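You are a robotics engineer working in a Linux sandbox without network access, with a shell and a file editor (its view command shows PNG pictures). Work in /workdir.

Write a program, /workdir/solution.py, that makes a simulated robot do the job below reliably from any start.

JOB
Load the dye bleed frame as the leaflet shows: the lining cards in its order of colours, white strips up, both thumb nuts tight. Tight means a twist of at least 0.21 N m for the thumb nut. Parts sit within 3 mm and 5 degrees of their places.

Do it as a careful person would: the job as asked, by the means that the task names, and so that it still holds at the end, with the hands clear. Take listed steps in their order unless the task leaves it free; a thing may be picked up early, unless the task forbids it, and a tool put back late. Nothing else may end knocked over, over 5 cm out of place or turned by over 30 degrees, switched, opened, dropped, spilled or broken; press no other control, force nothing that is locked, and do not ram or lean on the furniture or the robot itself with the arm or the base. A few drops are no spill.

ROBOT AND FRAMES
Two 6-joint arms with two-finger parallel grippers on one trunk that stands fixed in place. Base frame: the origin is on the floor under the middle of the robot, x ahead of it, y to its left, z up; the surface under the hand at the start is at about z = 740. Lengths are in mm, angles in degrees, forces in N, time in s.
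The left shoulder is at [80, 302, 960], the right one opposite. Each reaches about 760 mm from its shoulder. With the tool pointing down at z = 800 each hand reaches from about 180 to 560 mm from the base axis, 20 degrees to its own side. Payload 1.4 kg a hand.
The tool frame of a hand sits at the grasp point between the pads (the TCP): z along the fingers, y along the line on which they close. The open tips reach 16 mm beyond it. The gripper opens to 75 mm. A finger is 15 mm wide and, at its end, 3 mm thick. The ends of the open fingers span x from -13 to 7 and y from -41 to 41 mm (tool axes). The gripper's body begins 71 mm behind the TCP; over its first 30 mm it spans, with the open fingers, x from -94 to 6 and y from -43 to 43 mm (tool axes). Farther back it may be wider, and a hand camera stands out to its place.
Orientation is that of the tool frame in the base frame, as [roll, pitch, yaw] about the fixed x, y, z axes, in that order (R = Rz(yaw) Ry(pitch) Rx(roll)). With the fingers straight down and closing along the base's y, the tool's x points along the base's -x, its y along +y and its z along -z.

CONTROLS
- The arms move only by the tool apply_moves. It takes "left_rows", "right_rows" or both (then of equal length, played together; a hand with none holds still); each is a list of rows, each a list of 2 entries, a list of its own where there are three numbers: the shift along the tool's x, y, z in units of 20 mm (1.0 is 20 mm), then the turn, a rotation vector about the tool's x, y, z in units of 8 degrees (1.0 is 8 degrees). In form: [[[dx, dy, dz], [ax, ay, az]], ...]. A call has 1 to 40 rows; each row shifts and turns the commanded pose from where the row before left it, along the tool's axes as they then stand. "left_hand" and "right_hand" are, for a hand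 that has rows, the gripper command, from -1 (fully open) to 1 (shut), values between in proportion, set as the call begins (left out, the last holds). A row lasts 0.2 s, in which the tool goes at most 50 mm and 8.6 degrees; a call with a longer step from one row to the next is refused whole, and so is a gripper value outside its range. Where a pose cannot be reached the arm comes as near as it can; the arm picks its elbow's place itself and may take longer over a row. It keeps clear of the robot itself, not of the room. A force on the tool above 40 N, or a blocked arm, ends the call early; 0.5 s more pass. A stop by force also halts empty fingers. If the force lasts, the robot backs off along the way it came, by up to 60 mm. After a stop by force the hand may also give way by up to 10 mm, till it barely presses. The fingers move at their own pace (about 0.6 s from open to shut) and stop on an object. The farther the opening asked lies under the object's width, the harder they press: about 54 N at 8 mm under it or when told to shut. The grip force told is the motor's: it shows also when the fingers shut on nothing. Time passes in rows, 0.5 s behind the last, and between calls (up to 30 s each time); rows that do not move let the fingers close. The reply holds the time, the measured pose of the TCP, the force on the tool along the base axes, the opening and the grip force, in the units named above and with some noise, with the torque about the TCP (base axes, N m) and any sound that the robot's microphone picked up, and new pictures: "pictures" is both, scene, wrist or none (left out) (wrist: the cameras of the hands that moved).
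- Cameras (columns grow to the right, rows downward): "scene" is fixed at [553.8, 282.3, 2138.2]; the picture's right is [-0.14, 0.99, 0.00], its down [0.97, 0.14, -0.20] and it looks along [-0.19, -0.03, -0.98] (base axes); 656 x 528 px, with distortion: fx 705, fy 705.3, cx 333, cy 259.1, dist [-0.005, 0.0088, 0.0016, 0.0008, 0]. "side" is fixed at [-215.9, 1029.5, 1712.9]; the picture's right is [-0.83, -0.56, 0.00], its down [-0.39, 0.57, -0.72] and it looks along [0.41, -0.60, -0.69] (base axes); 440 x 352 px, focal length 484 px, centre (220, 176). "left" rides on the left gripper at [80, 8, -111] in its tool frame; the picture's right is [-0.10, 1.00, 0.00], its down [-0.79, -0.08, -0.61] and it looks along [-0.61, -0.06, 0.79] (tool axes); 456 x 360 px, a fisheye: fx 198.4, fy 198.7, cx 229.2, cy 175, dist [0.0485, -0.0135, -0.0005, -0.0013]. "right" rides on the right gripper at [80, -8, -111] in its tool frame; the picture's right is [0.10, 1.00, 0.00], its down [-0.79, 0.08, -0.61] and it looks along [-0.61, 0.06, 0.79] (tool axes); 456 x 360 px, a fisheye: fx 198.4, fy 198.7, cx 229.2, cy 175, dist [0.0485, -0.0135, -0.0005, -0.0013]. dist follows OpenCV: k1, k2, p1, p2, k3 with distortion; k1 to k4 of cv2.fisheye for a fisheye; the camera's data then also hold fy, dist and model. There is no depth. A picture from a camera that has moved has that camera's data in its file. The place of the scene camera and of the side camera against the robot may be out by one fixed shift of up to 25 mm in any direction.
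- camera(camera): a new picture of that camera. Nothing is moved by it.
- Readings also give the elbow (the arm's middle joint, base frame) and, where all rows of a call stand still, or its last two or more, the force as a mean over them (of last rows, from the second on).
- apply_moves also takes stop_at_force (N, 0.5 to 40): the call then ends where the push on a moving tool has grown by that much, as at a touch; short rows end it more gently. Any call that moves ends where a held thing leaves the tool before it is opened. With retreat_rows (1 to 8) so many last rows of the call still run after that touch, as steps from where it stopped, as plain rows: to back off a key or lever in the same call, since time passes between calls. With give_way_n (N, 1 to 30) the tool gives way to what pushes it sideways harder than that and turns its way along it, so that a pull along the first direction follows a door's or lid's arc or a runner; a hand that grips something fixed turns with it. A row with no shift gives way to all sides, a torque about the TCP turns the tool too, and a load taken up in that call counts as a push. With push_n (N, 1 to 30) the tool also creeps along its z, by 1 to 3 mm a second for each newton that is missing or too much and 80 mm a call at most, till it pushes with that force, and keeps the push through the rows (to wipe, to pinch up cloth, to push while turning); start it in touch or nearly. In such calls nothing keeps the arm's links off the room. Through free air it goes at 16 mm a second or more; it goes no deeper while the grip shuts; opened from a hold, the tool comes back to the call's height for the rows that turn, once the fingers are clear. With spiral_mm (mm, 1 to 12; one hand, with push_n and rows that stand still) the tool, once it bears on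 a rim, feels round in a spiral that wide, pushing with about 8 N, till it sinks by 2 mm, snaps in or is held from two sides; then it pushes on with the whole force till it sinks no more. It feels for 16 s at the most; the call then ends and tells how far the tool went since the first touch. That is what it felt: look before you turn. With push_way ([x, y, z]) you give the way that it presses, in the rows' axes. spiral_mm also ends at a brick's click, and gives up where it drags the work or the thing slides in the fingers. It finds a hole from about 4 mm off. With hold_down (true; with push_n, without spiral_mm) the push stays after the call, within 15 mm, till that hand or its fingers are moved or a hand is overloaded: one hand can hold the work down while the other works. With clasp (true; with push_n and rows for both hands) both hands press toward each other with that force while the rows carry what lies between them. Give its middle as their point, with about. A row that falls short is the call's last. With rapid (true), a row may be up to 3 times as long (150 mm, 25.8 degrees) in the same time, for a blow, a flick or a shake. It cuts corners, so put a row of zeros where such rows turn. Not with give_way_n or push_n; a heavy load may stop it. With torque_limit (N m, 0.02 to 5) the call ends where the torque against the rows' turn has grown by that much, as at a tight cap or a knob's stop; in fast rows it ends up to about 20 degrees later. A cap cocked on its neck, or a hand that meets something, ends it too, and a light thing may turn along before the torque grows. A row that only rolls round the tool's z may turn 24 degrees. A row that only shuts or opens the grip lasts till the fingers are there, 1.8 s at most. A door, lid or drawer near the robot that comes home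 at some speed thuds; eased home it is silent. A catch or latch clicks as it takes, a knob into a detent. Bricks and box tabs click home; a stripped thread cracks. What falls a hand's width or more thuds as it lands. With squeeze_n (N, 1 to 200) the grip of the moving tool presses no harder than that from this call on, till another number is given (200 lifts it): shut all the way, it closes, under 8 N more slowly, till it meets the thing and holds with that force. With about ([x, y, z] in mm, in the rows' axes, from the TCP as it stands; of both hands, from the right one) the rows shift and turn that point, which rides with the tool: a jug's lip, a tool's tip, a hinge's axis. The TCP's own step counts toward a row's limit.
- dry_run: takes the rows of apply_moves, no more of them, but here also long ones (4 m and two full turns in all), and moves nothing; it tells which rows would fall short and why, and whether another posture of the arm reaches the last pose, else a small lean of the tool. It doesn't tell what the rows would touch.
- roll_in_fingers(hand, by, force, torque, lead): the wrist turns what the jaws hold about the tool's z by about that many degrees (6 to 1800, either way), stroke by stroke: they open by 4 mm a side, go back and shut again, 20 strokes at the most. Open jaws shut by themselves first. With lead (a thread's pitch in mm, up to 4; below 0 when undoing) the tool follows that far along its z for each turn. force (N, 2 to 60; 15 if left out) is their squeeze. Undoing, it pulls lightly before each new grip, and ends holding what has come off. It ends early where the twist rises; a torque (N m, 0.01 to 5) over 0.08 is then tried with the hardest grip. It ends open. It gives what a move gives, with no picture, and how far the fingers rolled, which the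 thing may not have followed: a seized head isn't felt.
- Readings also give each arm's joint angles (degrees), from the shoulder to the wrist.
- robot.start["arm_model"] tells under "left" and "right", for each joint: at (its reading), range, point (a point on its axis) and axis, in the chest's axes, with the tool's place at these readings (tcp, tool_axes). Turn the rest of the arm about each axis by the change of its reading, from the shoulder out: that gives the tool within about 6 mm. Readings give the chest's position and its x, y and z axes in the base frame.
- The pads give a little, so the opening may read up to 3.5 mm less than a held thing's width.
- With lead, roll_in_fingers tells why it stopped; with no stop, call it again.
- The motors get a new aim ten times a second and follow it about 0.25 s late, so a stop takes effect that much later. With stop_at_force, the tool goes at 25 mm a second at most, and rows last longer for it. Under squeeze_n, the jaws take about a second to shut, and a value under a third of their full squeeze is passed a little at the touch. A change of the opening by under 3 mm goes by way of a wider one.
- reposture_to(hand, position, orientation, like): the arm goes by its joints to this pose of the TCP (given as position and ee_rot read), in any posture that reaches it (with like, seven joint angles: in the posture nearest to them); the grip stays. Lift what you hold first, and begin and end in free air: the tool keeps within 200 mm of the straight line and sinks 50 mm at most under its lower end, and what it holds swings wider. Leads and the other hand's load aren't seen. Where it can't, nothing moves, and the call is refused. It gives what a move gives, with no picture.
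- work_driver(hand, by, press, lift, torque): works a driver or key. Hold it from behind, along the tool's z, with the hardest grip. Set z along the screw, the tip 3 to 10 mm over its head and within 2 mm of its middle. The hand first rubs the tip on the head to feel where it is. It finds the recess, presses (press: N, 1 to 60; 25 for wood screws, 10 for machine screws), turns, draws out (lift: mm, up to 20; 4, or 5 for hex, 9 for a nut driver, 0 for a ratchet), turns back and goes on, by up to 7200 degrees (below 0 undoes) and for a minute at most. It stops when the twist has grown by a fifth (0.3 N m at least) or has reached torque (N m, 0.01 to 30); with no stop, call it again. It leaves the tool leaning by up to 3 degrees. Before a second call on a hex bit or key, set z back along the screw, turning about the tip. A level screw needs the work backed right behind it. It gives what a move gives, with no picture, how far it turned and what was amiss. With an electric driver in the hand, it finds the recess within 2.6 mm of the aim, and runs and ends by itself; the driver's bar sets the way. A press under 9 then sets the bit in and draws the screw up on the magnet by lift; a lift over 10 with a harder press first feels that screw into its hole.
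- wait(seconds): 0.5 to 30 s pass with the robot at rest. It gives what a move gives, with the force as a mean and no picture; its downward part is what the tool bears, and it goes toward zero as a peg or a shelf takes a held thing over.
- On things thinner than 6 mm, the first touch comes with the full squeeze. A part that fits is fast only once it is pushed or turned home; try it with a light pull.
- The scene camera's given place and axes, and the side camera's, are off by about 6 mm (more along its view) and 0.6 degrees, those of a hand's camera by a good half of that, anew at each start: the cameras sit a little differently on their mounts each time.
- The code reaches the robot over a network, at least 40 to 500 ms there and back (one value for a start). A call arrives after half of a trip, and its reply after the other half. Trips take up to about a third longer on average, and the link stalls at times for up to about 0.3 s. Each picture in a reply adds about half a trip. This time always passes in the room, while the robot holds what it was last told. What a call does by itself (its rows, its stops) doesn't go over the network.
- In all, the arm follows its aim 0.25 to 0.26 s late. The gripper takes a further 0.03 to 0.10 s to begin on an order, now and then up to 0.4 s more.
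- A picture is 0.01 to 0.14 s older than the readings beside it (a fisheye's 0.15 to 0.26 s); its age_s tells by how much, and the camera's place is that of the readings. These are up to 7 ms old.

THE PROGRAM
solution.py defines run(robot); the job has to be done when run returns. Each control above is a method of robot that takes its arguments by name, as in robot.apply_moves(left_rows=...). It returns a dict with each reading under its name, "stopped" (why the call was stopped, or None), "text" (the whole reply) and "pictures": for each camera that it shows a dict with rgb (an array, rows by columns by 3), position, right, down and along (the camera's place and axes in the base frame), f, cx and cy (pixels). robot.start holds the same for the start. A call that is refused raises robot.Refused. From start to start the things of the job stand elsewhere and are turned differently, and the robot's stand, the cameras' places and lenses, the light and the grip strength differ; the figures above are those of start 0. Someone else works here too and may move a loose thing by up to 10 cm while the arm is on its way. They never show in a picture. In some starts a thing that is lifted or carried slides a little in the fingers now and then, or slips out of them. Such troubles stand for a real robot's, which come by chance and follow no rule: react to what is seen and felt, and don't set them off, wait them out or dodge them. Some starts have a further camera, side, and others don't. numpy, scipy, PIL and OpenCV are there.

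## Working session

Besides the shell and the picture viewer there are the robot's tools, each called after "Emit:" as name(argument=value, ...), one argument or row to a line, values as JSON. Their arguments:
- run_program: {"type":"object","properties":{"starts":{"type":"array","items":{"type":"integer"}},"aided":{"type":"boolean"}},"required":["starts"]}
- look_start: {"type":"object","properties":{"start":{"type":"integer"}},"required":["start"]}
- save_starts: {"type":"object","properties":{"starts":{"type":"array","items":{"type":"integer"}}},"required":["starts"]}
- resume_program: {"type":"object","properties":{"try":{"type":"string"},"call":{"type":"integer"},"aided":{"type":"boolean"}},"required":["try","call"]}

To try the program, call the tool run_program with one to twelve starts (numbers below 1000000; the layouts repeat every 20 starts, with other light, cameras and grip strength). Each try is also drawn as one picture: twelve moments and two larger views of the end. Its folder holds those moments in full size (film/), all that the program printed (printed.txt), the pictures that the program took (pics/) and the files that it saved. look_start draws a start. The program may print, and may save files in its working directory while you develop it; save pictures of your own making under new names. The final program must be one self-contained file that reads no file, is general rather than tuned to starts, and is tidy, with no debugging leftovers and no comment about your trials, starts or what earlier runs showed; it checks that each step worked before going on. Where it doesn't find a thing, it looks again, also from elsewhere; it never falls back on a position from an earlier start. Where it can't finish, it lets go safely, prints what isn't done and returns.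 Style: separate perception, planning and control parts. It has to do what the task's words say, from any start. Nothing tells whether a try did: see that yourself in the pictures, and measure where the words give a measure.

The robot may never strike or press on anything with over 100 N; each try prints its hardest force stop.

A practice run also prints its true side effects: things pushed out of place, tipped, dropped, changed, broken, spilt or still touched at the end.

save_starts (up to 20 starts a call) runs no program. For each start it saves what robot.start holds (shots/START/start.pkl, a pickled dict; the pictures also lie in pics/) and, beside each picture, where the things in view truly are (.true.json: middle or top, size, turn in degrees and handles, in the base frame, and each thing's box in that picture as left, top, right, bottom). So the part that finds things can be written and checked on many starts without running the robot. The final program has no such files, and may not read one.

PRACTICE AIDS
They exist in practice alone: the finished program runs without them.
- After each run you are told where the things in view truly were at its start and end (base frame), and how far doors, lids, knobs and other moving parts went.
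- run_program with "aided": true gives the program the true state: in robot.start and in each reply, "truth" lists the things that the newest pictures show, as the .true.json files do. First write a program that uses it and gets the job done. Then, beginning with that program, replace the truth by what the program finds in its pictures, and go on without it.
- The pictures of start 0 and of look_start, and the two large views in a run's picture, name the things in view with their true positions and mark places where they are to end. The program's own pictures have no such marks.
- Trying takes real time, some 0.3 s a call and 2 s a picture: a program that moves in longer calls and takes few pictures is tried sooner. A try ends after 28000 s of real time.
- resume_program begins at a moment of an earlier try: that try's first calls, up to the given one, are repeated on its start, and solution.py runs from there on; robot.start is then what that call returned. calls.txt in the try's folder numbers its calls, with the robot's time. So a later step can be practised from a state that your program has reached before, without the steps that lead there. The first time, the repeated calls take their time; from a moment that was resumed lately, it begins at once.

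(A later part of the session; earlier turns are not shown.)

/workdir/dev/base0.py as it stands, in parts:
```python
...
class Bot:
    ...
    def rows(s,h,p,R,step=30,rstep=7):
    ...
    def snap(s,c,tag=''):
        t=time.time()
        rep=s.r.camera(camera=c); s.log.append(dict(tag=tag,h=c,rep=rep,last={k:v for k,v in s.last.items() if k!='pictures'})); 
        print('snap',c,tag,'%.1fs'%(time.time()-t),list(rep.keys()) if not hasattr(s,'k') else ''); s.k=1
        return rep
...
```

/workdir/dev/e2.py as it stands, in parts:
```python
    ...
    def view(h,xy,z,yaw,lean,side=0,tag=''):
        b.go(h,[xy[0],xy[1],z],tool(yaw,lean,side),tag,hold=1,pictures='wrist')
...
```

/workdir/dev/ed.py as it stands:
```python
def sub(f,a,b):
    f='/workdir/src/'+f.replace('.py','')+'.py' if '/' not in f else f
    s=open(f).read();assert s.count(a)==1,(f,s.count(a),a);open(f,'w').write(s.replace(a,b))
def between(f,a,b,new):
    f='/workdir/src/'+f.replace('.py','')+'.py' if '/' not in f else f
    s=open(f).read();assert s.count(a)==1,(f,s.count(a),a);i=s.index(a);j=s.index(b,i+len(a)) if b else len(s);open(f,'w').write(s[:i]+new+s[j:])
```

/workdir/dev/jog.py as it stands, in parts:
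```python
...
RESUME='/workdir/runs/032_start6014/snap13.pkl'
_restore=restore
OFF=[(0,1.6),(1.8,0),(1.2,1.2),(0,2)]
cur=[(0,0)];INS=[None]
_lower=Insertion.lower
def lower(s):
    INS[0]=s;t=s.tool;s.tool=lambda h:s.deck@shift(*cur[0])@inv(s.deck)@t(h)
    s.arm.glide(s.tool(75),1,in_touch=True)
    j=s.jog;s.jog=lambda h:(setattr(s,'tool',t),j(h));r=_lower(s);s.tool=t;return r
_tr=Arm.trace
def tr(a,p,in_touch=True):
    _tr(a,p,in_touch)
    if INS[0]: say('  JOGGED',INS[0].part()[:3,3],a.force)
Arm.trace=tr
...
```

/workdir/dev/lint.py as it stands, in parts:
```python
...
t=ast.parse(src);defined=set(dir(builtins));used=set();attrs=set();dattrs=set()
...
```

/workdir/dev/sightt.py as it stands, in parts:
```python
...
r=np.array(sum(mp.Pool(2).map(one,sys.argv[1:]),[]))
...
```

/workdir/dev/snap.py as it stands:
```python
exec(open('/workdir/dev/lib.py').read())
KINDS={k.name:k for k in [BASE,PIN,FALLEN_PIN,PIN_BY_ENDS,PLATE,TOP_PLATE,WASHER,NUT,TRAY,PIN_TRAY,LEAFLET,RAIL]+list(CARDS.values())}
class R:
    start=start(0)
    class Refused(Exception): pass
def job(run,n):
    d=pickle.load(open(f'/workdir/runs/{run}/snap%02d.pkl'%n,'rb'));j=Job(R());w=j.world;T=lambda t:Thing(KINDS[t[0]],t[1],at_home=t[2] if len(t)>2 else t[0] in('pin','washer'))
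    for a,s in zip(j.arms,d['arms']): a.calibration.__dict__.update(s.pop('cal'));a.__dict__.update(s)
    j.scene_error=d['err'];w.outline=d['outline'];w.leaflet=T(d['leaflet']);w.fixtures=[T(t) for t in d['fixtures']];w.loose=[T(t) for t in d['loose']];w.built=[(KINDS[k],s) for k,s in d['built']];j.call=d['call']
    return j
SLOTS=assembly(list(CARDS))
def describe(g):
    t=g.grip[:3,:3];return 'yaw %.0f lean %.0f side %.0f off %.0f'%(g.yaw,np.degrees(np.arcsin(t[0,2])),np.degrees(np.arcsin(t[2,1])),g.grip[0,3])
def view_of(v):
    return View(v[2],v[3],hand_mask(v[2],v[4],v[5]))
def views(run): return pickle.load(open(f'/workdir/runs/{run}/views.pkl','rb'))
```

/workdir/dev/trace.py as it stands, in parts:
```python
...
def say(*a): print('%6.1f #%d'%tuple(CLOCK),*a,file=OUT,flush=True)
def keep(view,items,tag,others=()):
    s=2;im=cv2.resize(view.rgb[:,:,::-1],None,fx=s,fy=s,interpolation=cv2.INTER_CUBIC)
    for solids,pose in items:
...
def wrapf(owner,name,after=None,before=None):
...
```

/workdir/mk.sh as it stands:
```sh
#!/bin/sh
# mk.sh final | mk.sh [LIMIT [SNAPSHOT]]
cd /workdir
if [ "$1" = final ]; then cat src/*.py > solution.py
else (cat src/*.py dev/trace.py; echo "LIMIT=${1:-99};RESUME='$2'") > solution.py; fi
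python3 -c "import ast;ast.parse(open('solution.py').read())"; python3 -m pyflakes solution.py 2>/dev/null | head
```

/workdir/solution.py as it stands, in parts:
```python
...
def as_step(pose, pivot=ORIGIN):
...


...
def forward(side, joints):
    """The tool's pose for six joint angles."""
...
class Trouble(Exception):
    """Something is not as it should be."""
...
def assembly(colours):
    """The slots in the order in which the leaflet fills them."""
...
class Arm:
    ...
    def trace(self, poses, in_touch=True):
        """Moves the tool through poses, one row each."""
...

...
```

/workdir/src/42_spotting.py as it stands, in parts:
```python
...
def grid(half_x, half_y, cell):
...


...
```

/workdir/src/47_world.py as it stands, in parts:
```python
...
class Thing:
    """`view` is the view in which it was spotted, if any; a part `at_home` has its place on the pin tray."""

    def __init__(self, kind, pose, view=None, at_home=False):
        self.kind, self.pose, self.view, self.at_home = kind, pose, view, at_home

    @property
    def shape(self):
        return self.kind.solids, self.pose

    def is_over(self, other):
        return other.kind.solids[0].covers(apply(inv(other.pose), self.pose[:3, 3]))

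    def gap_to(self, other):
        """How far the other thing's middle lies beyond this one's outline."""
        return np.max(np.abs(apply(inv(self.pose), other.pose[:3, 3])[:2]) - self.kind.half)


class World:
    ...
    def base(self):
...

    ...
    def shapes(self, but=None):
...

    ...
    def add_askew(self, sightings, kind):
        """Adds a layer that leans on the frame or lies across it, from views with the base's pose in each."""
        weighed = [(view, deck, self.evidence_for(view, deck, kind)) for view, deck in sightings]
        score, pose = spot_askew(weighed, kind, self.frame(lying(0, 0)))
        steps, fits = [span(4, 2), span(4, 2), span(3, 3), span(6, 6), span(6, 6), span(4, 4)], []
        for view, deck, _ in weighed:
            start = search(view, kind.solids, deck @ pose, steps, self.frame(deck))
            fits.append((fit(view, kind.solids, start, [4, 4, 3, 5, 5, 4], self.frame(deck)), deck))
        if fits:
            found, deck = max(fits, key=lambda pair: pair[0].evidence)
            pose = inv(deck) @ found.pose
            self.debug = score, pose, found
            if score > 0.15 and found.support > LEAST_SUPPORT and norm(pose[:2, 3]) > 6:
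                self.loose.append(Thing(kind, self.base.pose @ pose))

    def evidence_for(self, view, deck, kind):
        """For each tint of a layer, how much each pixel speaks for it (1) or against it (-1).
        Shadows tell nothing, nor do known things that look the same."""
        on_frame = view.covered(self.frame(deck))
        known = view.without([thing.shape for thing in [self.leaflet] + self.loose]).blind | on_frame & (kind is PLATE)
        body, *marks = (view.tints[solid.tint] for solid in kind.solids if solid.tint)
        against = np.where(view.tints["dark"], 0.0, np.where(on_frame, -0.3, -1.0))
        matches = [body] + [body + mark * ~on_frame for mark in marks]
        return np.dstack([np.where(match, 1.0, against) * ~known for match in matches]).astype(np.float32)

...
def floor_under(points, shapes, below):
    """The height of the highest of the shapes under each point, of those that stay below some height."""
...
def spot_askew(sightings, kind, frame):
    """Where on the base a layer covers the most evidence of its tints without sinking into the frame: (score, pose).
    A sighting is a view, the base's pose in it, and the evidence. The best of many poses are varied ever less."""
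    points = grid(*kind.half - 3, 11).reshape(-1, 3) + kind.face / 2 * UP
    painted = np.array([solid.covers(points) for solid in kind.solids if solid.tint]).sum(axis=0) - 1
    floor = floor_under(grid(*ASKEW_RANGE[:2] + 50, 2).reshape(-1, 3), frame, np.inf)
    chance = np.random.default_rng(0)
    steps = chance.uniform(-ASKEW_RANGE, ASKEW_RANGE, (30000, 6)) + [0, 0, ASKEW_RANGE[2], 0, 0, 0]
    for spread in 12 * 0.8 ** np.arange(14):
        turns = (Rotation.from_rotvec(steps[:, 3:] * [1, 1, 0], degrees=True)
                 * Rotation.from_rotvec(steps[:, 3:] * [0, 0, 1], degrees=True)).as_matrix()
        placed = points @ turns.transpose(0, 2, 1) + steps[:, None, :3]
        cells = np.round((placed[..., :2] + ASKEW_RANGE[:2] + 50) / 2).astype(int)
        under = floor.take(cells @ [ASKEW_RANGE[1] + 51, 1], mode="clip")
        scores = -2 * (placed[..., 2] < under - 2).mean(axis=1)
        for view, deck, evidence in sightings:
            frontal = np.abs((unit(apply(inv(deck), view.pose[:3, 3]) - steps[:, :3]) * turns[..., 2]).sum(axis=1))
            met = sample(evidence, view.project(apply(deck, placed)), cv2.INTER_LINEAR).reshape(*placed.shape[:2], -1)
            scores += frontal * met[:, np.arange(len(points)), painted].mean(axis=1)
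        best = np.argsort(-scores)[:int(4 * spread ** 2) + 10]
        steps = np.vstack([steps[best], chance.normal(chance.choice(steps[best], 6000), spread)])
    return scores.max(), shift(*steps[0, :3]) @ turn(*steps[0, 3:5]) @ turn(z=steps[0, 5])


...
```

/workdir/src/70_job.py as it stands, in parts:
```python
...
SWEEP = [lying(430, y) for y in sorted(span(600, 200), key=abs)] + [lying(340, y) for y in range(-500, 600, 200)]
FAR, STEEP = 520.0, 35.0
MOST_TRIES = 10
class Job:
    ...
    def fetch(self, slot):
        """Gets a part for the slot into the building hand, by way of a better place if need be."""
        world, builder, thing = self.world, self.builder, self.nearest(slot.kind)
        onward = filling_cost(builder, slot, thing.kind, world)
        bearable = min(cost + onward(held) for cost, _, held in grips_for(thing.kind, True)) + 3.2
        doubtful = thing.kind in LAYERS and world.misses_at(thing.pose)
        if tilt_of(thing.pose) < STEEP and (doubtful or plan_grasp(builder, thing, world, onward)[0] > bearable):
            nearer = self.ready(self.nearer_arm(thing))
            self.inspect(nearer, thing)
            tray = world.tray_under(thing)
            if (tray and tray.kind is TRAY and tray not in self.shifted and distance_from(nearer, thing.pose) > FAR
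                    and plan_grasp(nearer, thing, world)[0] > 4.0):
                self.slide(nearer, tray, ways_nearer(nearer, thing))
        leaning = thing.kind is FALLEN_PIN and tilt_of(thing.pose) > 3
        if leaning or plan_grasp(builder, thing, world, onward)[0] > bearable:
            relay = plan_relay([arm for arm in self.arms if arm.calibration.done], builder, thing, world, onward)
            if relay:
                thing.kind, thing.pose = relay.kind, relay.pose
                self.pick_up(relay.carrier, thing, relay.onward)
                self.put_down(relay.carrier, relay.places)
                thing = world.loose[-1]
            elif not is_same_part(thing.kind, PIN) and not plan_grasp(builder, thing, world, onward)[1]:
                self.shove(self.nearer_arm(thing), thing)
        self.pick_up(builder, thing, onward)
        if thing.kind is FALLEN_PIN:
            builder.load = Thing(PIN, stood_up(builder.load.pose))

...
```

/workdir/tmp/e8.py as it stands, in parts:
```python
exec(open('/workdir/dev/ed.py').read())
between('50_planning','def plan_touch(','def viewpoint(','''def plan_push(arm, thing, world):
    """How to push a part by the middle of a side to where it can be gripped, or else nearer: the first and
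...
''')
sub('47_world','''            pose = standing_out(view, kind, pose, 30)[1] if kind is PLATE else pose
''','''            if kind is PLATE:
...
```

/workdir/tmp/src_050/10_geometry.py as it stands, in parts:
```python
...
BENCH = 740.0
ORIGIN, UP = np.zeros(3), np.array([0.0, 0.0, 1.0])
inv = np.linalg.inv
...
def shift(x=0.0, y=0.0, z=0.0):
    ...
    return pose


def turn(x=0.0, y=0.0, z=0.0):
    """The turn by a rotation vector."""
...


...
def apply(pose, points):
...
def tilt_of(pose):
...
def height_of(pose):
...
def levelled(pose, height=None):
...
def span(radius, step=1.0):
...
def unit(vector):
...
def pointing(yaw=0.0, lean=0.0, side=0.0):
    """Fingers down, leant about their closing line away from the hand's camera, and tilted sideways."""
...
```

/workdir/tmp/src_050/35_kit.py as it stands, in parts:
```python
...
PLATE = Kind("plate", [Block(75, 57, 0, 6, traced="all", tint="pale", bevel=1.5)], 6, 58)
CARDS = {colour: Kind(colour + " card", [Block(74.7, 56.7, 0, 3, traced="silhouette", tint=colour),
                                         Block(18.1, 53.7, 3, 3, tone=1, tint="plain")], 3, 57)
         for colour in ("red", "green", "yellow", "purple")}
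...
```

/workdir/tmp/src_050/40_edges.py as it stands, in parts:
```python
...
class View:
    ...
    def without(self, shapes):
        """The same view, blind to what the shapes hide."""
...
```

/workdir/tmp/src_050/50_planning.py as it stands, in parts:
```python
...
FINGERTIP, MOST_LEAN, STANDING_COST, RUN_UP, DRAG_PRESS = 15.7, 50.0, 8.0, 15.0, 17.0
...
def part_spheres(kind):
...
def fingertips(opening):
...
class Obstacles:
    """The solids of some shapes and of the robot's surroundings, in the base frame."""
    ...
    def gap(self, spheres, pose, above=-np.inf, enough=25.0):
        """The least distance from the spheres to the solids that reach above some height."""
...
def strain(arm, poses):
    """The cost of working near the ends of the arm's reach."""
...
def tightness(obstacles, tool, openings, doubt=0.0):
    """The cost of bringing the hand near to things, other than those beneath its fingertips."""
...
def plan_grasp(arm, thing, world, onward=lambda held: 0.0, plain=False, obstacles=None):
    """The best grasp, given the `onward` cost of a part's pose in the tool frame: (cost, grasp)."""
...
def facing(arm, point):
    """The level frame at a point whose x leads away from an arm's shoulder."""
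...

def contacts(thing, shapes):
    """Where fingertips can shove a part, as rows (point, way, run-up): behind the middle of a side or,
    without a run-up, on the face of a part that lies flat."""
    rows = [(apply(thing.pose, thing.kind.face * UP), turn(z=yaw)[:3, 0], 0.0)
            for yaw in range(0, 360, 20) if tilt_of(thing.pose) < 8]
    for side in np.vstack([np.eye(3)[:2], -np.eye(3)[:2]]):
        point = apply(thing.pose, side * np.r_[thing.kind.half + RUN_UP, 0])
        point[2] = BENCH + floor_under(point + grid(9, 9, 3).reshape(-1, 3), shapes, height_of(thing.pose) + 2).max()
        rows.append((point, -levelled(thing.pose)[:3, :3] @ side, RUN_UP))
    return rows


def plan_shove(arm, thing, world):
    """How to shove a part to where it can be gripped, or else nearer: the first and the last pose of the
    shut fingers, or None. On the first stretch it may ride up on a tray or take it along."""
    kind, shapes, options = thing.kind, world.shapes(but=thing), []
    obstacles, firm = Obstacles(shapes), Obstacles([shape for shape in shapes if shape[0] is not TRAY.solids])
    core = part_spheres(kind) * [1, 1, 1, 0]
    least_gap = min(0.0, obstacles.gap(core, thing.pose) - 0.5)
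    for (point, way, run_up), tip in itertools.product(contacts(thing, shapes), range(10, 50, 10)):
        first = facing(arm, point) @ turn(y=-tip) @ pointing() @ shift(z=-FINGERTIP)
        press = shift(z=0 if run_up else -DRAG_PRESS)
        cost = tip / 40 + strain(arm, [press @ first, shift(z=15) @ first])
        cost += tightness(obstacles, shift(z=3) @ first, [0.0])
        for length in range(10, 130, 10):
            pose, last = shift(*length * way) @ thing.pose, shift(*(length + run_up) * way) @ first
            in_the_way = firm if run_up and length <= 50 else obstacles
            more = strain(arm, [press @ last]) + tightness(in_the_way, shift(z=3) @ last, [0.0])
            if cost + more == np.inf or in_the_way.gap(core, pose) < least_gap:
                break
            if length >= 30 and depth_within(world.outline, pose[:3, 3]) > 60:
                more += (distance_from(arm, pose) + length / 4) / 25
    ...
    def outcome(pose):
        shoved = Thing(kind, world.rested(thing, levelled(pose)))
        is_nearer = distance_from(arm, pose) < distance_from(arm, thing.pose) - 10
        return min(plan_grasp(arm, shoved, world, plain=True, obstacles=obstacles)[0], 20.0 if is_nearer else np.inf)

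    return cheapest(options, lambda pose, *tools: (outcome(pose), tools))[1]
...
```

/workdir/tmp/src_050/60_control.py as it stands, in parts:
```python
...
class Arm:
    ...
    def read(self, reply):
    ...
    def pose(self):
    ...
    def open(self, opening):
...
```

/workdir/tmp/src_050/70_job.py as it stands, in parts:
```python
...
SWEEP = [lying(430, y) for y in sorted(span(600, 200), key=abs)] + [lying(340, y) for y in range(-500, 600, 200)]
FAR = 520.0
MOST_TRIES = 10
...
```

```bash
cd /workdir && python3 - <<'EOF'
exec(open('dev/ed.py').read())
sub('47_world','''        scores = -2 * (placed[..., 2] < under - 2).mean(axis=1)
''','''        scores = -2 * (placed[..., 2] < under - 2).mean(axis=1) - ~under.any(axis=1)
        scores -= ((placed[..., 2] - under).min(axis=1) / 100).clip(0) + (turns[:, 2, 2] < 0.1)
''')
sub('47_world','''        known = view.without([thing.shape for thing in [self.leaflet] + self.loose]).blind | on_frame & (kind is PLATE)
''','''        known = view.without([thing.shape for thing in [self.leaflet] + self.loose + self.trays * (kind is PLATE)]).blind
        known |= on_frame & (kind is PLATE)
''')
EOF
python3 dev/ask.py 050_start9001 11 "purple card" 313 | head -1
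for k in "plate"; do python3 dev/ask.py 049_start9006 11 "$k" 259 | head -1; python3 dev/ask.py 049_start9007 8 "$k" 187 | head -1; done; python3 dev/ask.py 050_start9001 2 plate 96 | head -1
cat > dev/ask4.py <<'EOF'
exec(open('/workdir/dev/snap.py').read())
j=job('050_start9001',11);w=j.world;kind=CARDS['purple'];w.loose=[t for t in w.loose if t.kind is not kind]
B=w.base.pose
for name,P in [('real',shift(-67.8,15.1,31.7)@turn(z=8)@turn(y=-61)),('other end',shift(68,0,31.7)@turn(y=61)),('near side',shift(0,54,24)@turn(x=-55)),('far side',shift(0,-54,24)@turn(x=55)),
    ('near side, upright',shift(10,56,31)@turn(z=90)@turn(y=58)),('on pins',shift(0,20,64)@turn(z=5)),('on base edge',shift(-72,0,14)@turn(y=-22))]:
    th=Thing(kind,B@P);w.loose.append(th);t=time.time()
    c,g=plan_grasp(j.builder,th,w);r=plan_shove(j.builder,th,w)
    print(name,'grasp %.1f'%c,g and describe(g),'shove',r and [apply(inv(B)@x,FINGERTIP*UP).round() for x in r],'%.1fs'%(time.time()-t));w.loose.remove(th)
print([(t.kind.name,apply(inv(B),t.pose[:3,3]).round()) for t in w.loose+w.fixtures])
EOF
python3 dev/ask4.py
```

```text
1.7s score 0.38 sup 0.90 ev 76 (array([-67.8,  15. ,  31.3]), 'yaw 8 tilt 61 side -0') 1
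1.6s score 0.00 sup 0.76 ev 44 (array([ 6.2, -1.4, 51.1]), 'yaw 0 tilt 8 side -8') 0
1.4s score 0.00 sup 0.59 ev 19 (array([ 4.2, 10.5, 55.9]), 'yaw -84 tilt 24 side 5') 0
1.5s score 0.05 sup 0.29 ev -11 (array([-0.4, 12.6, 15.4]), 'yaw 28 tilt 13 side -1') 0
real grasp inf None shove None 0.2s
other end grasp 0.9 yaw 0 lean 15 side 0 off -1 shove [array([ 68., -43.,  18.]), array([68., 22., 18.])] 0.2s
near side grasp inf None shove [array([52., 54., 18.]), array([-53.,  54.,  18.])] 1.4s
far side grasp inf None shove None 0.2s
near side, upright grasp 1.2 yaw 180 lean 5 side 0 off 0 shove None 0.1s
on pins grasp 1.1 yaw 180 lean 20 side 0 off -2 shove [array([ 0., 20., 50.]), array([ 36., 113.,  50.])] 1.0s
on base edge grasp 3.1 yaw 180 lean 35 side 0 off 4 shove None 0.2s
[('washer', array([ 40., 167.,  12.])), ('washer', array([-10., 200.,  12.])), ('top plate', array([-405.,  108.,   12.])), ('plate', array([136., -93.,  12.])), ('thumb nut', array([-206.,   -6.,    0.])), ('thumb nut', array([-144.,   24.,    0.])), ('tray', array([-355.,  195.,    0.])), ('tray', array([229., -27.,   0.])), ('pin tray', array([  1., 163.,   0.])), ('base', array([0., 0., 0.]))]
```

```bash
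cd /workdir && cat > dev/ask5.py <<'EOF'
exec(open('/workdir/dev/snap.py').read())
j=job('050_start9001',11);w=j.world;kind=CARDS['purple'];w.loose=[t for t in w.loose if t.kind is not kind]
B=w.base.pose;arm=j.builder
for name,P in [('real',shift(-67.8,15.1,31.7)@turn(z=8)@turn(y=-61)),('far side',shift(0,-54,24)@turn(x=55))]:
    th=Thing(kind,B@P);shapes=w.shapes();ob=Obstacles(shapes);core=part_spheres(kind)*[1,1,1,0];print(name,ob.gap(core,th.pose))
    for point,way,run in contacts(th,shapes):
        print(' ',apply(inv(B),point).round(),(inv(B)[:3,:3]@way).round(1),[round(ob.gap(core,shift(*l*way)@th.pose),1) for l in (10,30,50,70,90)])
        for tip in (10,20,30,40):
            first = facing(arm, point) @ turn(y=-tip) @ pointing() @ shift(z=-FINGERTIP)
            print('     ',tip,'strain %.1f'%strain(arm,[first]),['%.1f'%tightness(ob,shift(*l*way)@shift(z=3)@first,[0.0]) for l in (0,25,50,75,100)])
EOF
python3 dev/ask5.py
```

```text
real 1.8155246804907392
  [-43.  19.  33.] [-1.  -0.1  0. ] [np.float64(1.8), np.float64(1.8), np.float64(-2.9), np.float64(-2.6), np.float64(1.8)]
      10 strain 0.3 ['inf', '0.5', '0.2', '0.2', '0.2']
      20 strain 0.2 ['inf', '0.5', '0.2', '0.2', '0.2']
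      30 strain 0.1 ['inf', '0.5', '0.2', '0.2', '0.2']
      40 strain 0.1 ['inf', '0.5', '0.2', '0.2', '0.2']
  [-74.  58.   0.] [ 0.1 -1.   0. ] [np.float64(1.8), np.float64(1.8), np.float64(1.8), np.float64(1.8), np.float64(1.8)]
      10 strain 0.2 ['0.8', 'inf', 'inf', 'inf', 'inf']
      20 strain 0.1 ['0.8', 'inf', 'inf', 'inf', 'inf']
      30 strain 0.1 ['0.8', 'inf', 'inf', 'inf', 'inf']
      40 strain 0.1 ['inf', 'inf', 'inf', 'inf', 'inf']
  [-93.  12.   0.] [1.  0.1 0. ] [np.float64(-1.3), np.float64(-7.9), np.float64(-7.9), np.float64(-7.9), np.float64(-7.9)]
      10 strain 0.6 ['1.7', 'inf', 'inf', 'inf', 'inf']
      20 strain 0.2 ['1.1', 'inf', 'inf', 'inf', 'inf']
      30 strain 0.1 ['0.7', 'inf', 'inf', 'inf', 'inf']
      40 strain 0.1 ['inf', 'inf', 'inf', 'inf', 'inf']
  [-62. -28.  18.] [-0.1  1.   0. ] [np.float64(1.8), np.float64(1.8), np.float64(1.8), np.float64(1.8), np.float64(1.8)]
      10 strain inf ['0.7', 'inf', '0.6', '0.3', '0.2']
      20 strain 0.3 ['inf', 'inf', '0.6', '0.3', '0.2']
      30 strain 0.2 ['inf', 'inf', '0.5', '0.2', '0.2']
      40 strain 0.1 ['inf', 'inf', 'inf', '1.8', '0.3']
far side -0.6610412828412109
  [ 52. -54.  18.] [-1. -0.  0.] [np.float64(-0.2), np.float64(0.3), np.float64(-0.2), np.float64(1.9), np.float64(1.9)]
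      10 strain inf ['0.6', 'inf', '1.0', 'inf', '1.9']
      20 strain 0.2 ['0.6', 'inf', '2.3', 'inf', 'inf']
      30 strain 0.1 ['4.9', 'inf', 'inf', 'inf', 'inf']
      40 strain 0.1 ['inf', 'inf', 'inf', 'inf', 'inf']
  [  0. -29.  24.] [ 0. -1.  0.] [np.float64(1.9), np.float64(1.9), np.float64(1.9), np.float64(1.7), np.float64(-8.4)]
      10 strain 0.7 ['inf', '0.6', '0.2', '0.2', '0.3']
      20 strain 0.2 ['inf', '1.2', '0.3', '0.4', '0.4']
      30 strain 0.1 ['inf', '3.0', '0.4', '1.4', 'inf']
      40 strain 0.1 ['inf', 'inf', '1.0', 'inf', 'inf']
  [-52. -54.  18.] [1. 0. 0.] [np.float64(-0.2), np.float64(0.3), np.float64(-0.2), np.float64(-1.9), np.float64(-2.1)]
      10 strain inf ['0.9', 'inf', '0.6', 'inf', '0.6']
      20 strain 0.5 ['inf', 'inf', '1.9', 'inf', '0.6']
      30 strain 0.2 ['inf', 'inf', 'inf', 'inf', 'inf']
      40 strain 0.1 ['inf', 'inf', 'inf', 'inf', 'inf']
  [  0. -79.   0.] [-0.  1.  0.] [np.float64(-2.8), np.float64(-7.7), np.float64(-7.7), np.float64(-7.7), np.float64(-7.7)]
      10 strain inf ['0.5', 'inf', 'inf', 'inf', 'inf']
      20 strain 0.7 ['0.4', 'inf', 'inf', 'inf', 'inf']
      30 strain 0.2 ['inf', 'inf', 'inf', 'inf', 'inf']
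      40 strain 0.1 ['inf', 'inf', 'inf', 'inf', 'inf']
```

```bash
cd /workdir && python3 - <<'EOF'
exec(open('dev/ed.py').read())
sub('70_job','FAR, STEEP = 520.0, 35.0','FAR = 520.0')
sub('70_job','if tilt_of(thing.pose) < STEEP and (doubtful','if not thing.is_steep and (doubtful')
sub('47_world','''    def is_over(self, other):''','''    @property
    def is_steep(self):
        return tilt_of(self.pose) > 30

    def is_over(self, other):''')
sub('50_planning','''    """Where fingertips can shove a part, as rows (point, way, run-up): behind the middle of a side or,
    without a run-up, on the face of a part that lies flat."""''','''    """Where fingertips can shove a part, as rows (point, way, run-up): behind a side (near its foot, if it is
    steep) or, without a run-up, on the face of a part that lies flat."""''')
sub('50_planning','''        point = apply(thing.pose, side * np.r_[thing.kind.half + RUN_UP, 0])
        point[2] = BENCH + floor_under(point + grid(9, 9, 3).reshape(-1, 3), shapes, height_of(thing.pose) + 2).max()
        rows.append((point, -levelled(thing.pose)[:3, :3] @ side, RUN_UP))
''','''        downhill = -0.6 * thing.is_steep * thing.pose[2, :3] * (side == 0) * np.r_[thing.kind.half, 0]
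        point = apply(thing.pose, side * np.r_[thing.kind.half + RUN_UP, 0] + downhill)
        point[2] = BENCH + floor_under(point + grid(9, 9, 3).reshape(-1, 3), shapes, height_of(thing.pose) + 2).max()
        if abs(thing.pose[2, :3] @ side) < 0.5:
            rows.append((point, -unit(thing.pose[:3, :3] @ side * [1, 1, 0]), RUN_UP))
''')
sub('50_planning','''    shut fingers, or None. On the first stretch it may ride up on a tray or take it along."""''','''    shut fingers, or None. On the first stretch it may ride up on a tray or take it along.
    A part that leans steeply is shoved off what it leans on, so that it falls flat."""''')
sub('50_planning','''    for (point, way, run_up), tip in itertools.product(contacts(thing, shapes), range(10, 50, 10)):
        first = facing(arm, point) @ turn(y=-tip) @ pointing() @ shift(z=-FINGERTIP)
        press = shift(z=0 if run_up else -DRAG_PRESS)
        cost = tip / 40 + strain(arm, [press @ first, shift(z=15) @ first])
''','''    attitudes = itertools.product(range(10, 50, 10), span(60 * thing.is_steep, 60), span(20 * thing.is_steep, 20))
    for (point, way, run_up), (tip, yaw, side) in itertools.product(contacts(thing, shapes), attitudes):
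        first = facing(arm, point) @ turn(y=-tip) @ pointing(yaw, 0, side) @ shift(z=-FINGERTIP)
        press = shift(z=0 if run_up else -DRAG_PRESS)
        cost = (tip + abs(side) + abs(yaw) / 3) / 40 + strain(arm, [press @ first, shift(z=15) @ first])
''')
sub('50_planning','''        return min(plan_grasp(arm, shoved, world, plain=True, obstacles=obstacles)[0], 20.0 if is_nearer else np.inf)
''','''        cost = plan_grasp(arm, shoved, world, plain=True, obstacles=obstacles)[0]
        return min(cost, 20.0 if is_nearer else np.inf) + thing.is_steep * height_of(shoved.pose)
''')
EOF
python3 dev/ask4.py | head -7
```

```text
real grasp inf None shove [array([-71., -29.,  18.]), array([-87.,  85.,  18.])] 0.5s
other end grasp 0.9 yaw 0 lean 15 side 0 off -1 shove [array([ 78., -43.,  -0.]), array([78., 22., -0.])] 0.4s
near side grasp inf None shove [array([52., 62., -0.]), array([-63.,  62.,  -0.])] 1.5s
far side grasp inf None shove None 0.2s
near side, upright grasp 1.2 yaw 180 lean 5 side 0 off 0 shove None 0.2s
on pins grasp 1.1 yaw 180 lean 20 side 0 off -2 shove [array([ 0., 20., 50.]), array([ 36., 113.,  50.])] 1.0s
on base edge grasp 3.1 yaw 180 lean 35 side 0 off 4 shove None 0.2s
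```

```bash
cd /workdir && python3 - <<'EOF'
exec(open('dev/ed.py').read())
s=open('src/50_planning.py').read()
i=s.index('def contacts');k=s.index('def plan_shove')
s=s[:i]+'''def contacts(thing, shapes):
    """Where fingertips can shove a part, as rows (point, way, run-up): behind a side or, without a run-up,
    on the face of a part that lies flat. A steep part is met by a side that rises well above the fingertips."""
    half, slope = np.r_[thing.kind.half, 0], thing.pose[2, :3]
    rows = [(apply(thing.pose, thing.kind.face * UP), turn(z=yaw)[:3, 0], 0.0)
            for yaw in range(0, 360, 20) if tilt_of(thing.pose) < 8]
    sides = [side for side in np.vstack([np.eye(3)[:2], -np.eye(3)[:2]]) if abs(slope @ side) < 0.5]
    for side, downhill in itertools.product(sides, (0, 0.25, 0.5, 0.75) if thing.is_steep else [0]):
        point = apply(thing.pose, side * (half + RUN_UP) - downhill * slope * half * (side == 0))
        floor = BENCH + floor_under(point + grid(9, 9, 3).reshape(-1, 3), shapes, height_of(thing.pose) + 2).max()
        if point[2] > floor + 6 or not thing.is_steep:
            rows.append((np.r_[point[:2], floor], -unit(thing.pose[:3, :3] @ side * [1, 1, 0]), RUN_UP))
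    return rows


'''+s[k:]
open('src/50_planning.py','w').write(s)
EOF
python3 dev/ask4.py | head -7; sed -i 's/for tip in (10,20,30,40):/for tip,yaw,side in [(20,0,0),(20,0,20),(20,0,-20),(20,60,0),(20,-60,0),(20,90,20),(20,-90,-20),(20,90,-20),(20,-90,20)]:/; s/@ pointing() @/@ pointing(yaw,0,side) @/; s/print(.     .,tip,/print("   ",tip,yaw,side,/' dev/ask5.py; python3 dev/ask5.py | sed -n '/far side/,$p' | tail -21 | sed 's/np.float64//g'
```

```text
real grasp inf None shove [array([-66., -28.,  18.]), array([-82.,  86.,  18.])] 0.6s
other end grasp 0.9 yaw 0 lean 15 side 0 off -1 shove [array([ 72., -43.,  18.]), array([72., 22., 18.])] 0.6s
near side grasp inf None shove [array([52., 61., -0.]), array([-63.,  61.,  -0.])] 1.3s
far side grasp inf None shove None 0.2s
near side, upright grasp 1.2 yaw 180 lean 5 side 0 off 0 shove None 0.3s
on pins grasp 1.1 yaw 180 lean 20 side 0 off -2 shove [array([ 0., 20., 50.]), array([ 36., 113.,  50.])] 0.7s
on base edge grasp 3.1 yaw 180 lean 35 side 0 off 4 shove None 0.1s
    20 -90 20 strain 0.1 ['inf', 'inf', 'inf', 'inf', 'inf']
  [-52. -61.   0.] [1. 0. 0.] [(-0.2), (0.3), (-0.2), (-1.9), (-2.1)]
    20 0 0 strain 0.7 ['inf', 'inf', 'inf', 'inf', 'inf']
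    20 0 20 strain inf ['inf', 'inf', 'inf', 'inf', 'inf']
    20 0 -20 strain inf ['inf', 'inf', 'inf', 'inf', 'inf']
    20 60 0 strain 0.3 ['inf', 'inf', 'inf', 'inf', 'inf']
    20 -60 0 strain 0.3 ['inf', 'inf', 'inf', 'inf', 'inf']
    20 90 20 strain inf ['0.9', '4.2', '0.9', '1.7', '0.9']
    20 -90 -20 strain inf ['2.0', '2.9', 'inf', 'inf', 'inf']
    20 90 -20 strain 0.1 ['inf', 'inf', 'inf', 'inf', 'inf']
    20 -90 20 strain 0.1 ['inf', 'inf', 'inf', 'inf', 'inf']
  [-52. -64.   0.] [1. 0. 0.] [(-0.2), (0.3), (-0.2), (-1.9), (-2.1)]
    20 0 0 strain 0.9 ['inf', 'inf', '2.8', 'inf', '2.8']
    20 0 20 strain inf ['inf', 'inf', 'inf', 'inf', 'inf']
    20 0 -20 strain inf ['inf', '1.6', '2.2', '1.6', '1.6']
    20 60 0 strain 0.3 ['inf', 'inf', 'inf', 'inf', '2.8']
    20 -60 0 strain 0.3 ['inf', 'inf', 'inf', 'inf', 'inf']
    20 90 20 strain inf ['0.6', '1.3', '0.6', '0.9', '0.6']
    20 -90 -20 strain inf ['0.9', '1.4', 'inf', 'inf', 'inf']
    20 90 -20 strain 0.1 ['inf', 'inf', 'inf', 'inf', 'inf']
    20 -90 20 strain 0.1 ['inf', 'inf', 'inf', 'inf', 'inf']
```

```bash
cd /workdir && python3 - <<'EOF'
exec(open('dev/ed.py').read())
sub('47_world','''            self.debug = score, pose, found
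''','')
open('dev/trace.py','a').write('''
wrapf(G,'spot_askew',lambda r,S,k,f:say('  ASKEW score %.2f'%r[0],as_step(r[1]),[keep(v,[(k.solids,d@r[1])],'askew') for v,d,e in S]))
wrapf(World,'add_askew',lambda r,w,S,k:say('  ASKEW',[(t.kind.name,as_step(inv(w.base.pose)@t.pose)) for t in w.loose[-1:] if t.kind is k]))
''')
open('dev/afterslip.py','w').write('''
_restore=restore
def restore(j,path):
    _restore(j,path)
    for a in j.arms: a.aim=forward(a.side,a.joints);a.aim_known=False
    fill=j.fill;first=[1];n=len(j.world.built)
    def f(s):
        if first and [x.seat.tolist() for x in assembly(list(CARDS))].index(s.seat.tolist())==n:
            first.pop();j.begun=s;raise Trouble('harness')
        return fill(s)
    j.fill=f
''')
EOF
python3 dev/lint.py; ./mk.sh 12 /workdir/runs/050_start9001/snap11.pkl; cat dev/afterslip.py >> solution.py
```

```text
undefined set()
unused set()
unknown attrs set()
unread attrs set()
long [1121] lines 2717
```

Emit:
resume_program(
  try="050_start9001",
  call=738,
)

```text
start 9001: the program ran to its end; ended at 2575 s after 763 calls; force stops 0; side effects: none; picture: runs/051_start9001/film.png
truly, at the start (base frame, mm): frame base middle [560.0, 324.0, 783.0], turned 112.0 degrees; red lining card middle [505.0, -123.0, 753.0], turned -98.0 degrees; acrylic plate middle [398.0, 499.0, 755.0], turned -95.0 degrees; green lining card middle [421.0, 0.0, 753.0], turned -98.0 degrees; acrylic plate middle [407.0, 609.0, 755.0], turned -95.0 degrees; yellow lining card middle [520.0, -14.0, 753.0], turned -98.0 degrees; acrylic plate middle [498.0, 491.0, 755.0], turned -95.0 degrees; acrylic plate middle [598.0, 483.0, 755.0], turned -95.0 degrees; purple lining card middle [406.0, -109.0, 753.0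], turned -98.0 degrees; guide pin middle [446.0, 326.0, 774.0], turned -102.0 degrees; guide pin middle [437.0, 283.0, 774.0], turned -102.0 degrees; guide pin middle [427.0, 240.0, 774.0], turned -102.0 degrees; acrylic plate middle [507.0, 601.0, 755.0], turned -95.0 degrees; guide pin middle [418.0, 198.0, 774.0], turned -102.0 degrees; brass washer middle [393.0, 301.0, 753.0], turned -102.0 degrees; brass washer middle [380.0, 243.0, 753.0], turned -102.0 degrees
truly, at the end (base frame, mm): frame base middle [560.0, 324.0, 783.0], turned 111.0 degrees; red lining card middle [560.0, 324.0, 765.0], turned -69.0 degrees; acrylic plate middle [559.0, 325.0, 761.0], turned 111.0 degrees; green lining card middle [560.0, 324.0, 774.0], turned -68.0 degrees; acrylic plate middle [559.0, 324.0, 770.0], turned 111.0 degrees; yellow lining card middle [561.0, 324.0, 783.0], turned -69.0 degrees; acrylic plate middle [559.0, 324.0, 779.0], turned 111.0 degrees; acrylic plate middle [559.0, 324.0, 797.0], turned 111.0 degrees; purple lining card middle [560.0, 324.0, 792.0], turned -68.0 degrees; guide pin middle [602.0, 312.0, 774.0], turned -145.0 degrees; guide pin middle [536.0, 286.0, 774.0], turned 168.0 degrees; guide pin middle [517.0, 336.0, 774.0], turned -129.0 degrees; acrylic plate middle [558.0, 324.0, 788.0], turned 109.0 degrees; guide pin middle [582.0, 362.0, 774.0], turned -139.0 degrees; brass washer middle [575.0, 284.0, 809.0], turned -99.0 degrees; brass washer middle [544.0, 364.0, 809.0], turned -99.0 degrees
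Trouble: harness.
Trouble: the purple card had to be shoved, and must be found again.
Trouble: the thumb nut is not where it was.
The frame is loaded and both thumb nuts are tight.
```

```bash
cd /workdir && python3 dev/lint.py; cat mk.sh; cat src/*.py | awk 'length>110 {print NR": "$0}' | head; grep -n "self.debug" src/*.py | head
```

```text
undefined set()
unused set()
unknown attrs set()
unread attrs set()
long [1121] lines 2717
#!/bin/sh
# mk.sh final | mk.sh [LIMIT [SNAPSHOT]]
cd /workdir
if [ "$1" = final ]; then cat src/*.py > solution.py
else (cat src/*.py dev/trace.py; echo "LIMIT=${1:-99};RESUME='$2'") > solution.py; fi
python3 -c "import ast;ast.parse(open('solution.py').read())"; python3 -m pyflakes solution.py 2>/dev/null | head
259:         self.planes = np.vstack([np.c_[normals, 0 * angle, normals @ self.centre + radius * np.cos(np.pi / 12)],
310:         self.planes = None if solid.planes is None else np.c_[solid.planes[:, :3], solid.planes @ np.r_[offset, 1]]
356: DECK_LINES = ([Rod(6.5, DECK - 1, DECK, *hole) for hole in HOLES] + [Block(4, 98, 14, DECK, x) for x in (-65, 65)]
369: WASHER = Kind("washer", [Rod(12, 0, 3, traced=("top", "bottom"), tint="yellow"), Mark(4.5, 3, tone=0)], 3, 24, 0)
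371:                          Rod(9, 0, 5, traced=(), tone=-1), Mark(6.9, 16, tone=1, tint="bright"), Mark(4.3, 16)],
382: PIN_TRAY = Kind("pin tray", [Block(228, 83, 0, TRAY_FLOOR, tint="filled"), Block(168, 26, TRAY_FLOOR, 18, 0, 21.5)]
463:         view.blind = self.blind | (cv2.dilate(view.dark.astype(np.uint8), np.ones((5, 5), np.uint8)) > view.dark)
514:     return np.stack([picture["f"] * x + picture["cx"], picture.get("fy", picture["f"]) * y + picture["cy"]], -1)
605:     met, clarity = (strength > 0) & (np.abs(miss) < 0.7), strength / (strength + 0.04) * np.exp(-(miss / 0.8) ** 2)
628:     found = fit(view, fingers, start, [4, 4, 4, 0.3, 0.3, 0.3], expected=nominal, radii=(5, 4, 3, 2, 1.25, 1.25))
```

```bash
cd /workdir && cat src/*.py | sed -n 1105,1135p; grep -n "known = view.without" src/*.py; cat dev/lint.py | head -40
```

```text
        weighed = [(view, deck, self.evidence_for(view, deck, kind)) for view, deck in sightings]
        score, pose = spot_askew(weighed, kind, self.frame(lying(0, 0)))
        steps, fits = [span(4, 2), span(4, 2), span(3, 3), span(6, 6), span(6, 6), span(4, 4)], []
        for view, deck, _ in weighed:
            start = search(view, kind.solids, deck @ pose, steps, self.frame(deck))
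            fits.append((fit(view, kind.solids, start, [4, 4, 3, 5, 5, 4], self.frame(deck)), deck))
        if fits:
            found, deck = max(fits, key=lambda pair: pair[0].evidence)
            pose = inv(deck) @ found.pose
            if score > 0.15 and found.support > LEAST_SUPPORT and norm(pose[:2, 3]) > 6:
                self.loose.append(Thing(kind, self.base.pose @ pose))

    def evidence_for(self, view, deck, kind):
        """For each tint of a layer, how much each pixel speaks for it (1) or against it (-1).
        Shadows tell nothing, nor do known things that look the same."""
        on_frame = view.covered(self.frame(deck))
        known = view.without([thing.shape for thing in [self.leaflet] + self.loose + self.trays * (kind is PLATE)]).blind
        known |= on_frame & (kind is PLATE)
        body, *marks = (view.tints[solid.tint] for solid in kind.solids if solid.tint)
        against = np.where(view.tints["dark"], 0.0, np.where(on_frame, -0.3, -1.0))
        matches = [body] + [body + mark * ~on_frame for mark in marks]
        return np.dstack([np.where(match, 1.0, against) * ~known for match in matches]).astype(np.float32)

    def add_from_top(self, view, deck, kind):
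        """Adds a lacking washer or thumb nut that lies loose on the top plate."""
        top = next(deck @ seat @ shift(z=built.face) for built, seat in self.built if built is TOP_PLATE)
        view = view.without([shape for shape in self.stack(deck) if height_of(shape[1]) > height_of(top) - 1])
        score, pose = spot_near(view, Thing(kind, top), 60)
        found = fit_level(view, kind, pose, 4, self.posts(deck))
        if self.lacking(kind) and is_likely(kind, score, found.support):
            self.loose.append(Thing(kind, levelled(found.pose), view))
src/47_world.py:271:        known = view.without([thing.shape for thing in [self.leaflet] + self.loose + self.trays * (kind is PLATE)]).blind
import ast,builtins,sys,glob,re
src=''.join(open(f).read() for f in sorted(glob.glob('/workdir/src/*.py')))
t=ast.parse(src);defined=set(dir(builtins));used=set();attrs=set();dattrs=set()
for n in ast.walk(t):
    if isinstance(n,(ast.FunctionDef,ast.ClassDef)): defined.add(n.name);dattrs.add(n.name)
    elif isinstance(n,ast.arg): defined.add(n.arg)
    elif isinstance(n,ast.alias): defined.add((n.asname or n.name).split('.')[0])
    elif isinstance(n,ast.ExceptHandler) and n.name: defined.add(n.name)
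    elif isinstance(n,ast.Name): (used if isinstance(n.ctx,ast.Load) else defined).add(n.id)
    elif isinstance(n,ast.Attribute): (attrs if isinstance(n.ctx,ast.Load) else dattrs).add(n.attr)
print('undefined',used-defined);print('unused',defined-used-set(dir(builtins))-attrs-{'_','__init__','run'})
own=set()
for n in ast.walk(t):
    if isinstance(n,ast.Attribute) and isinstance(n.ctx,ast.Load):
        s=ast.unparse(n.value).split('.')[-1]
        if s in('self','world','arm','thing','view','slot','kind','insertion','screwing','calibration','relay','builder'): own.add(n.attr)
print('unknown attrs',own-dattrs-defined);print('unread attrs',dattrs-attrs-used-{'__init__'})
print('long',[i+1 for i,l in enumerate(src.split('\n')) if len(l)>120],'lines',src.count('\n'))
```

```bash
cd /workdir && python3 - <<'E'
exec(open('dev/ed.py').read())
sub('47_world','''        known = view.without([thing.shape for thing in [self.leaflet] + self.loose + self.trays * (kind is PLATE)]).blind
        known |= on_frame & (kind is PLATE)
''','''        alike = [self.leaflet] + self.loose + self.trays * (kind is PLATE)
        known = view.without([thing.shape for thing in alike]).blind | (on_frame & (kind is PLATE))
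''')
E
python3 dev/lint.py; ./mk.sh final; wc solution.py; grep -nE "open\(|pickle|LIMIT|RESUME|trace|debug|truth|imwrite|\.save|import " solution.py; grep -n "print(" solution.py; grep -nEi "trial|start [0-9]|earlier run|run [0-9]" solution.py; tail -40 solution.py; python3 -c "import solution"; cp -r src tmp/src_final
```

```text
undefined set()
unused set()
unknown attrs set()
unread attrs set()
long [] lines 2717
  2717  16329 137274 solution.py
1:import copy
2:import functools
3:import itertools
5:import cv2
6:import numpy as np
7:from scipy.optimize import least_squares, linprog
8:from scipy.spatial.transform import Rotation
191:    """A box, of which the "top" rim, the "silhouette" or "all" of these edges are traced. Where a
194:    def __init__(self, length, width, bottom, top, x=0.0, y=0.0, traced="top", tone=0, tint=None, bevel=0.0):
197:        self.top, self.traced, self.tone, self.tint, self.bevel = top, traced, tone, tint, bevel
208:        if not self.traced:
217:            if not side_shows or self.traced != "silhouette":
220:            if side_shows and self.traced != "top":
252:    """An upright cylinder. Its "sides" and its rims at "top" and "bottom" can be traced."""
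254:    def __init__(self, radius, bottom, top, x=0.0, y=0.0, traced=("sides",), tone=0, tint=None, chamfer=0.0):
256:        self.bottom, self.traced, self.chamfer = bottom, traced, chamfer
271:        if "sides" in self.traced:
278:            if name in self.traced:
355:            + [Block(14, 70, 0, DECK - 1, end, traced=None, tint="plain") for end in (-52, 52)], DECK, 96)
358:PIN = Kind("pin", [Rod(5, 0, 60, traced=("sides", "top", "bottom"), tint="steel", chamfer=1.5)], 60, 10, 0)
363:PLATE = Kind("plate", [Block(75, 57, 0, 6, traced="all", tint="pale", bevel=1.5)], 6, 58)
364:CARDS = {colour: Kind(colour + " card", [Block(74.7, 56.7, 0, 3, traced="silhouette", tint=colour),
367:TOP_PLATE = Kind("top plate", [Block(116, 56, 0, 8, traced="all", tone=-1, tint="dark")]
369:WASHER = Kind("washer", [Rod(12, 0, 3, traced=("top", "bottom"), tint="yellow"), Mark(4.5, 3, tone=0)], 3, 24, 0)
370:NUT = Kind("thumb nut", [Rod(14, 5, 16, traced=("sides", "top", "bottom"), tone=-1, tint="dark"),
371:                         Rod(9, 0, 5, traced=(), tone=-1), Mark(6.9, 16, tone=1, tint="bright"), Mark(4.3, 16)],
383:                + [Block(14, 26, TRAY_FLOOR, RAIL_TOP, *home[:2, 3], traced=None, tint="yellow")
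1988:    def trace(self, poses, in_touch=True):
1994:        self.trace(straight(self.pose, goal, stride), in_touch)
2034:    def open(self, opening):
2039:        self.open(kind.width + 10)
2165:                self.arm.trace(straight(last, goal, 0.8))
2201:        self.arm.trace([self.tool(yaw, press) for yaw in yaws])
2239:        self.arm.open(opening_for(NUT))
2337:        arm.open(FULL_OPENING)
2353:        arm.open(FULL_OPENING)
2440:                arm.open(opening_for(kind))
2482:        arm.open(opening_for(RAIL))
2490:        arm.open(opening_for(RAIL))
2502:            arm.open(0.0)
2504:            arm.trace(straight(*plan, 4))
2506:            arm.open(FULL_OPENING)
2595:                arm.open(FULL_OPENING)
2657:        arm.open(opening_for(NUT))
2670:                arm.open(arm.opening + 12)
2694:                print(f"Trouble: {trouble}.")
2706:            print("The frame is loaded and both thumb nuts are tight.")
2708:            print("Not done:", "; ".join(steps) or "everything")
2713:                print("Not done: tidying up")
        for arm in self.arms:
            if arm.load:
                self.put_down(arm)
            self.park(arm)

    def persist(self, step, *arguments):
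        """Does a step; after trouble, looks at the whole bench again and tries anew."""
        for attempt in range(MOST_TRIES):
            self.world.leniency = min(0.15, 0.05 * attempt)
            try:
                if attempt or not self.scene:
                    for arm in self.arms:
                        self.lift_clear(arm)
                    self.survey()
                return step(*arguments)
            except (Trouble, self.robot.Refused, np.linalg.LinAlgError) as trouble:
                print(f"Trouble: {trouble}.")
        raise Trouble("nothing helped")

    def run(self):
        steps = {}
        try:
            slots = assembly(self.persist(self.read_order))
            steps = {f"step {number}, the {slot.kind.name}": (self.fill, slot) for number, slot in enumerate(slots, 1)}
            steps["the check of the first thumb nut"] = self.tighten, slots[-2]
            for name in list(steps):
                self.persist(*steps[name])
                del steps[name]
            print("The frame is loaded and both thumb nuts are tight.")
        except Trouble:
            print("Not done:", "; ".join(steps) or "everything")
        for step in [(self.retire,)] + [(self.slide_back, tray) for tray in self.shifted] + [(self.retire,)]:
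            try:
                self.persist(*step)
            except Trouble:
                print("Not done: tidying up")


def run(robot):
    Job(robot).run()
```

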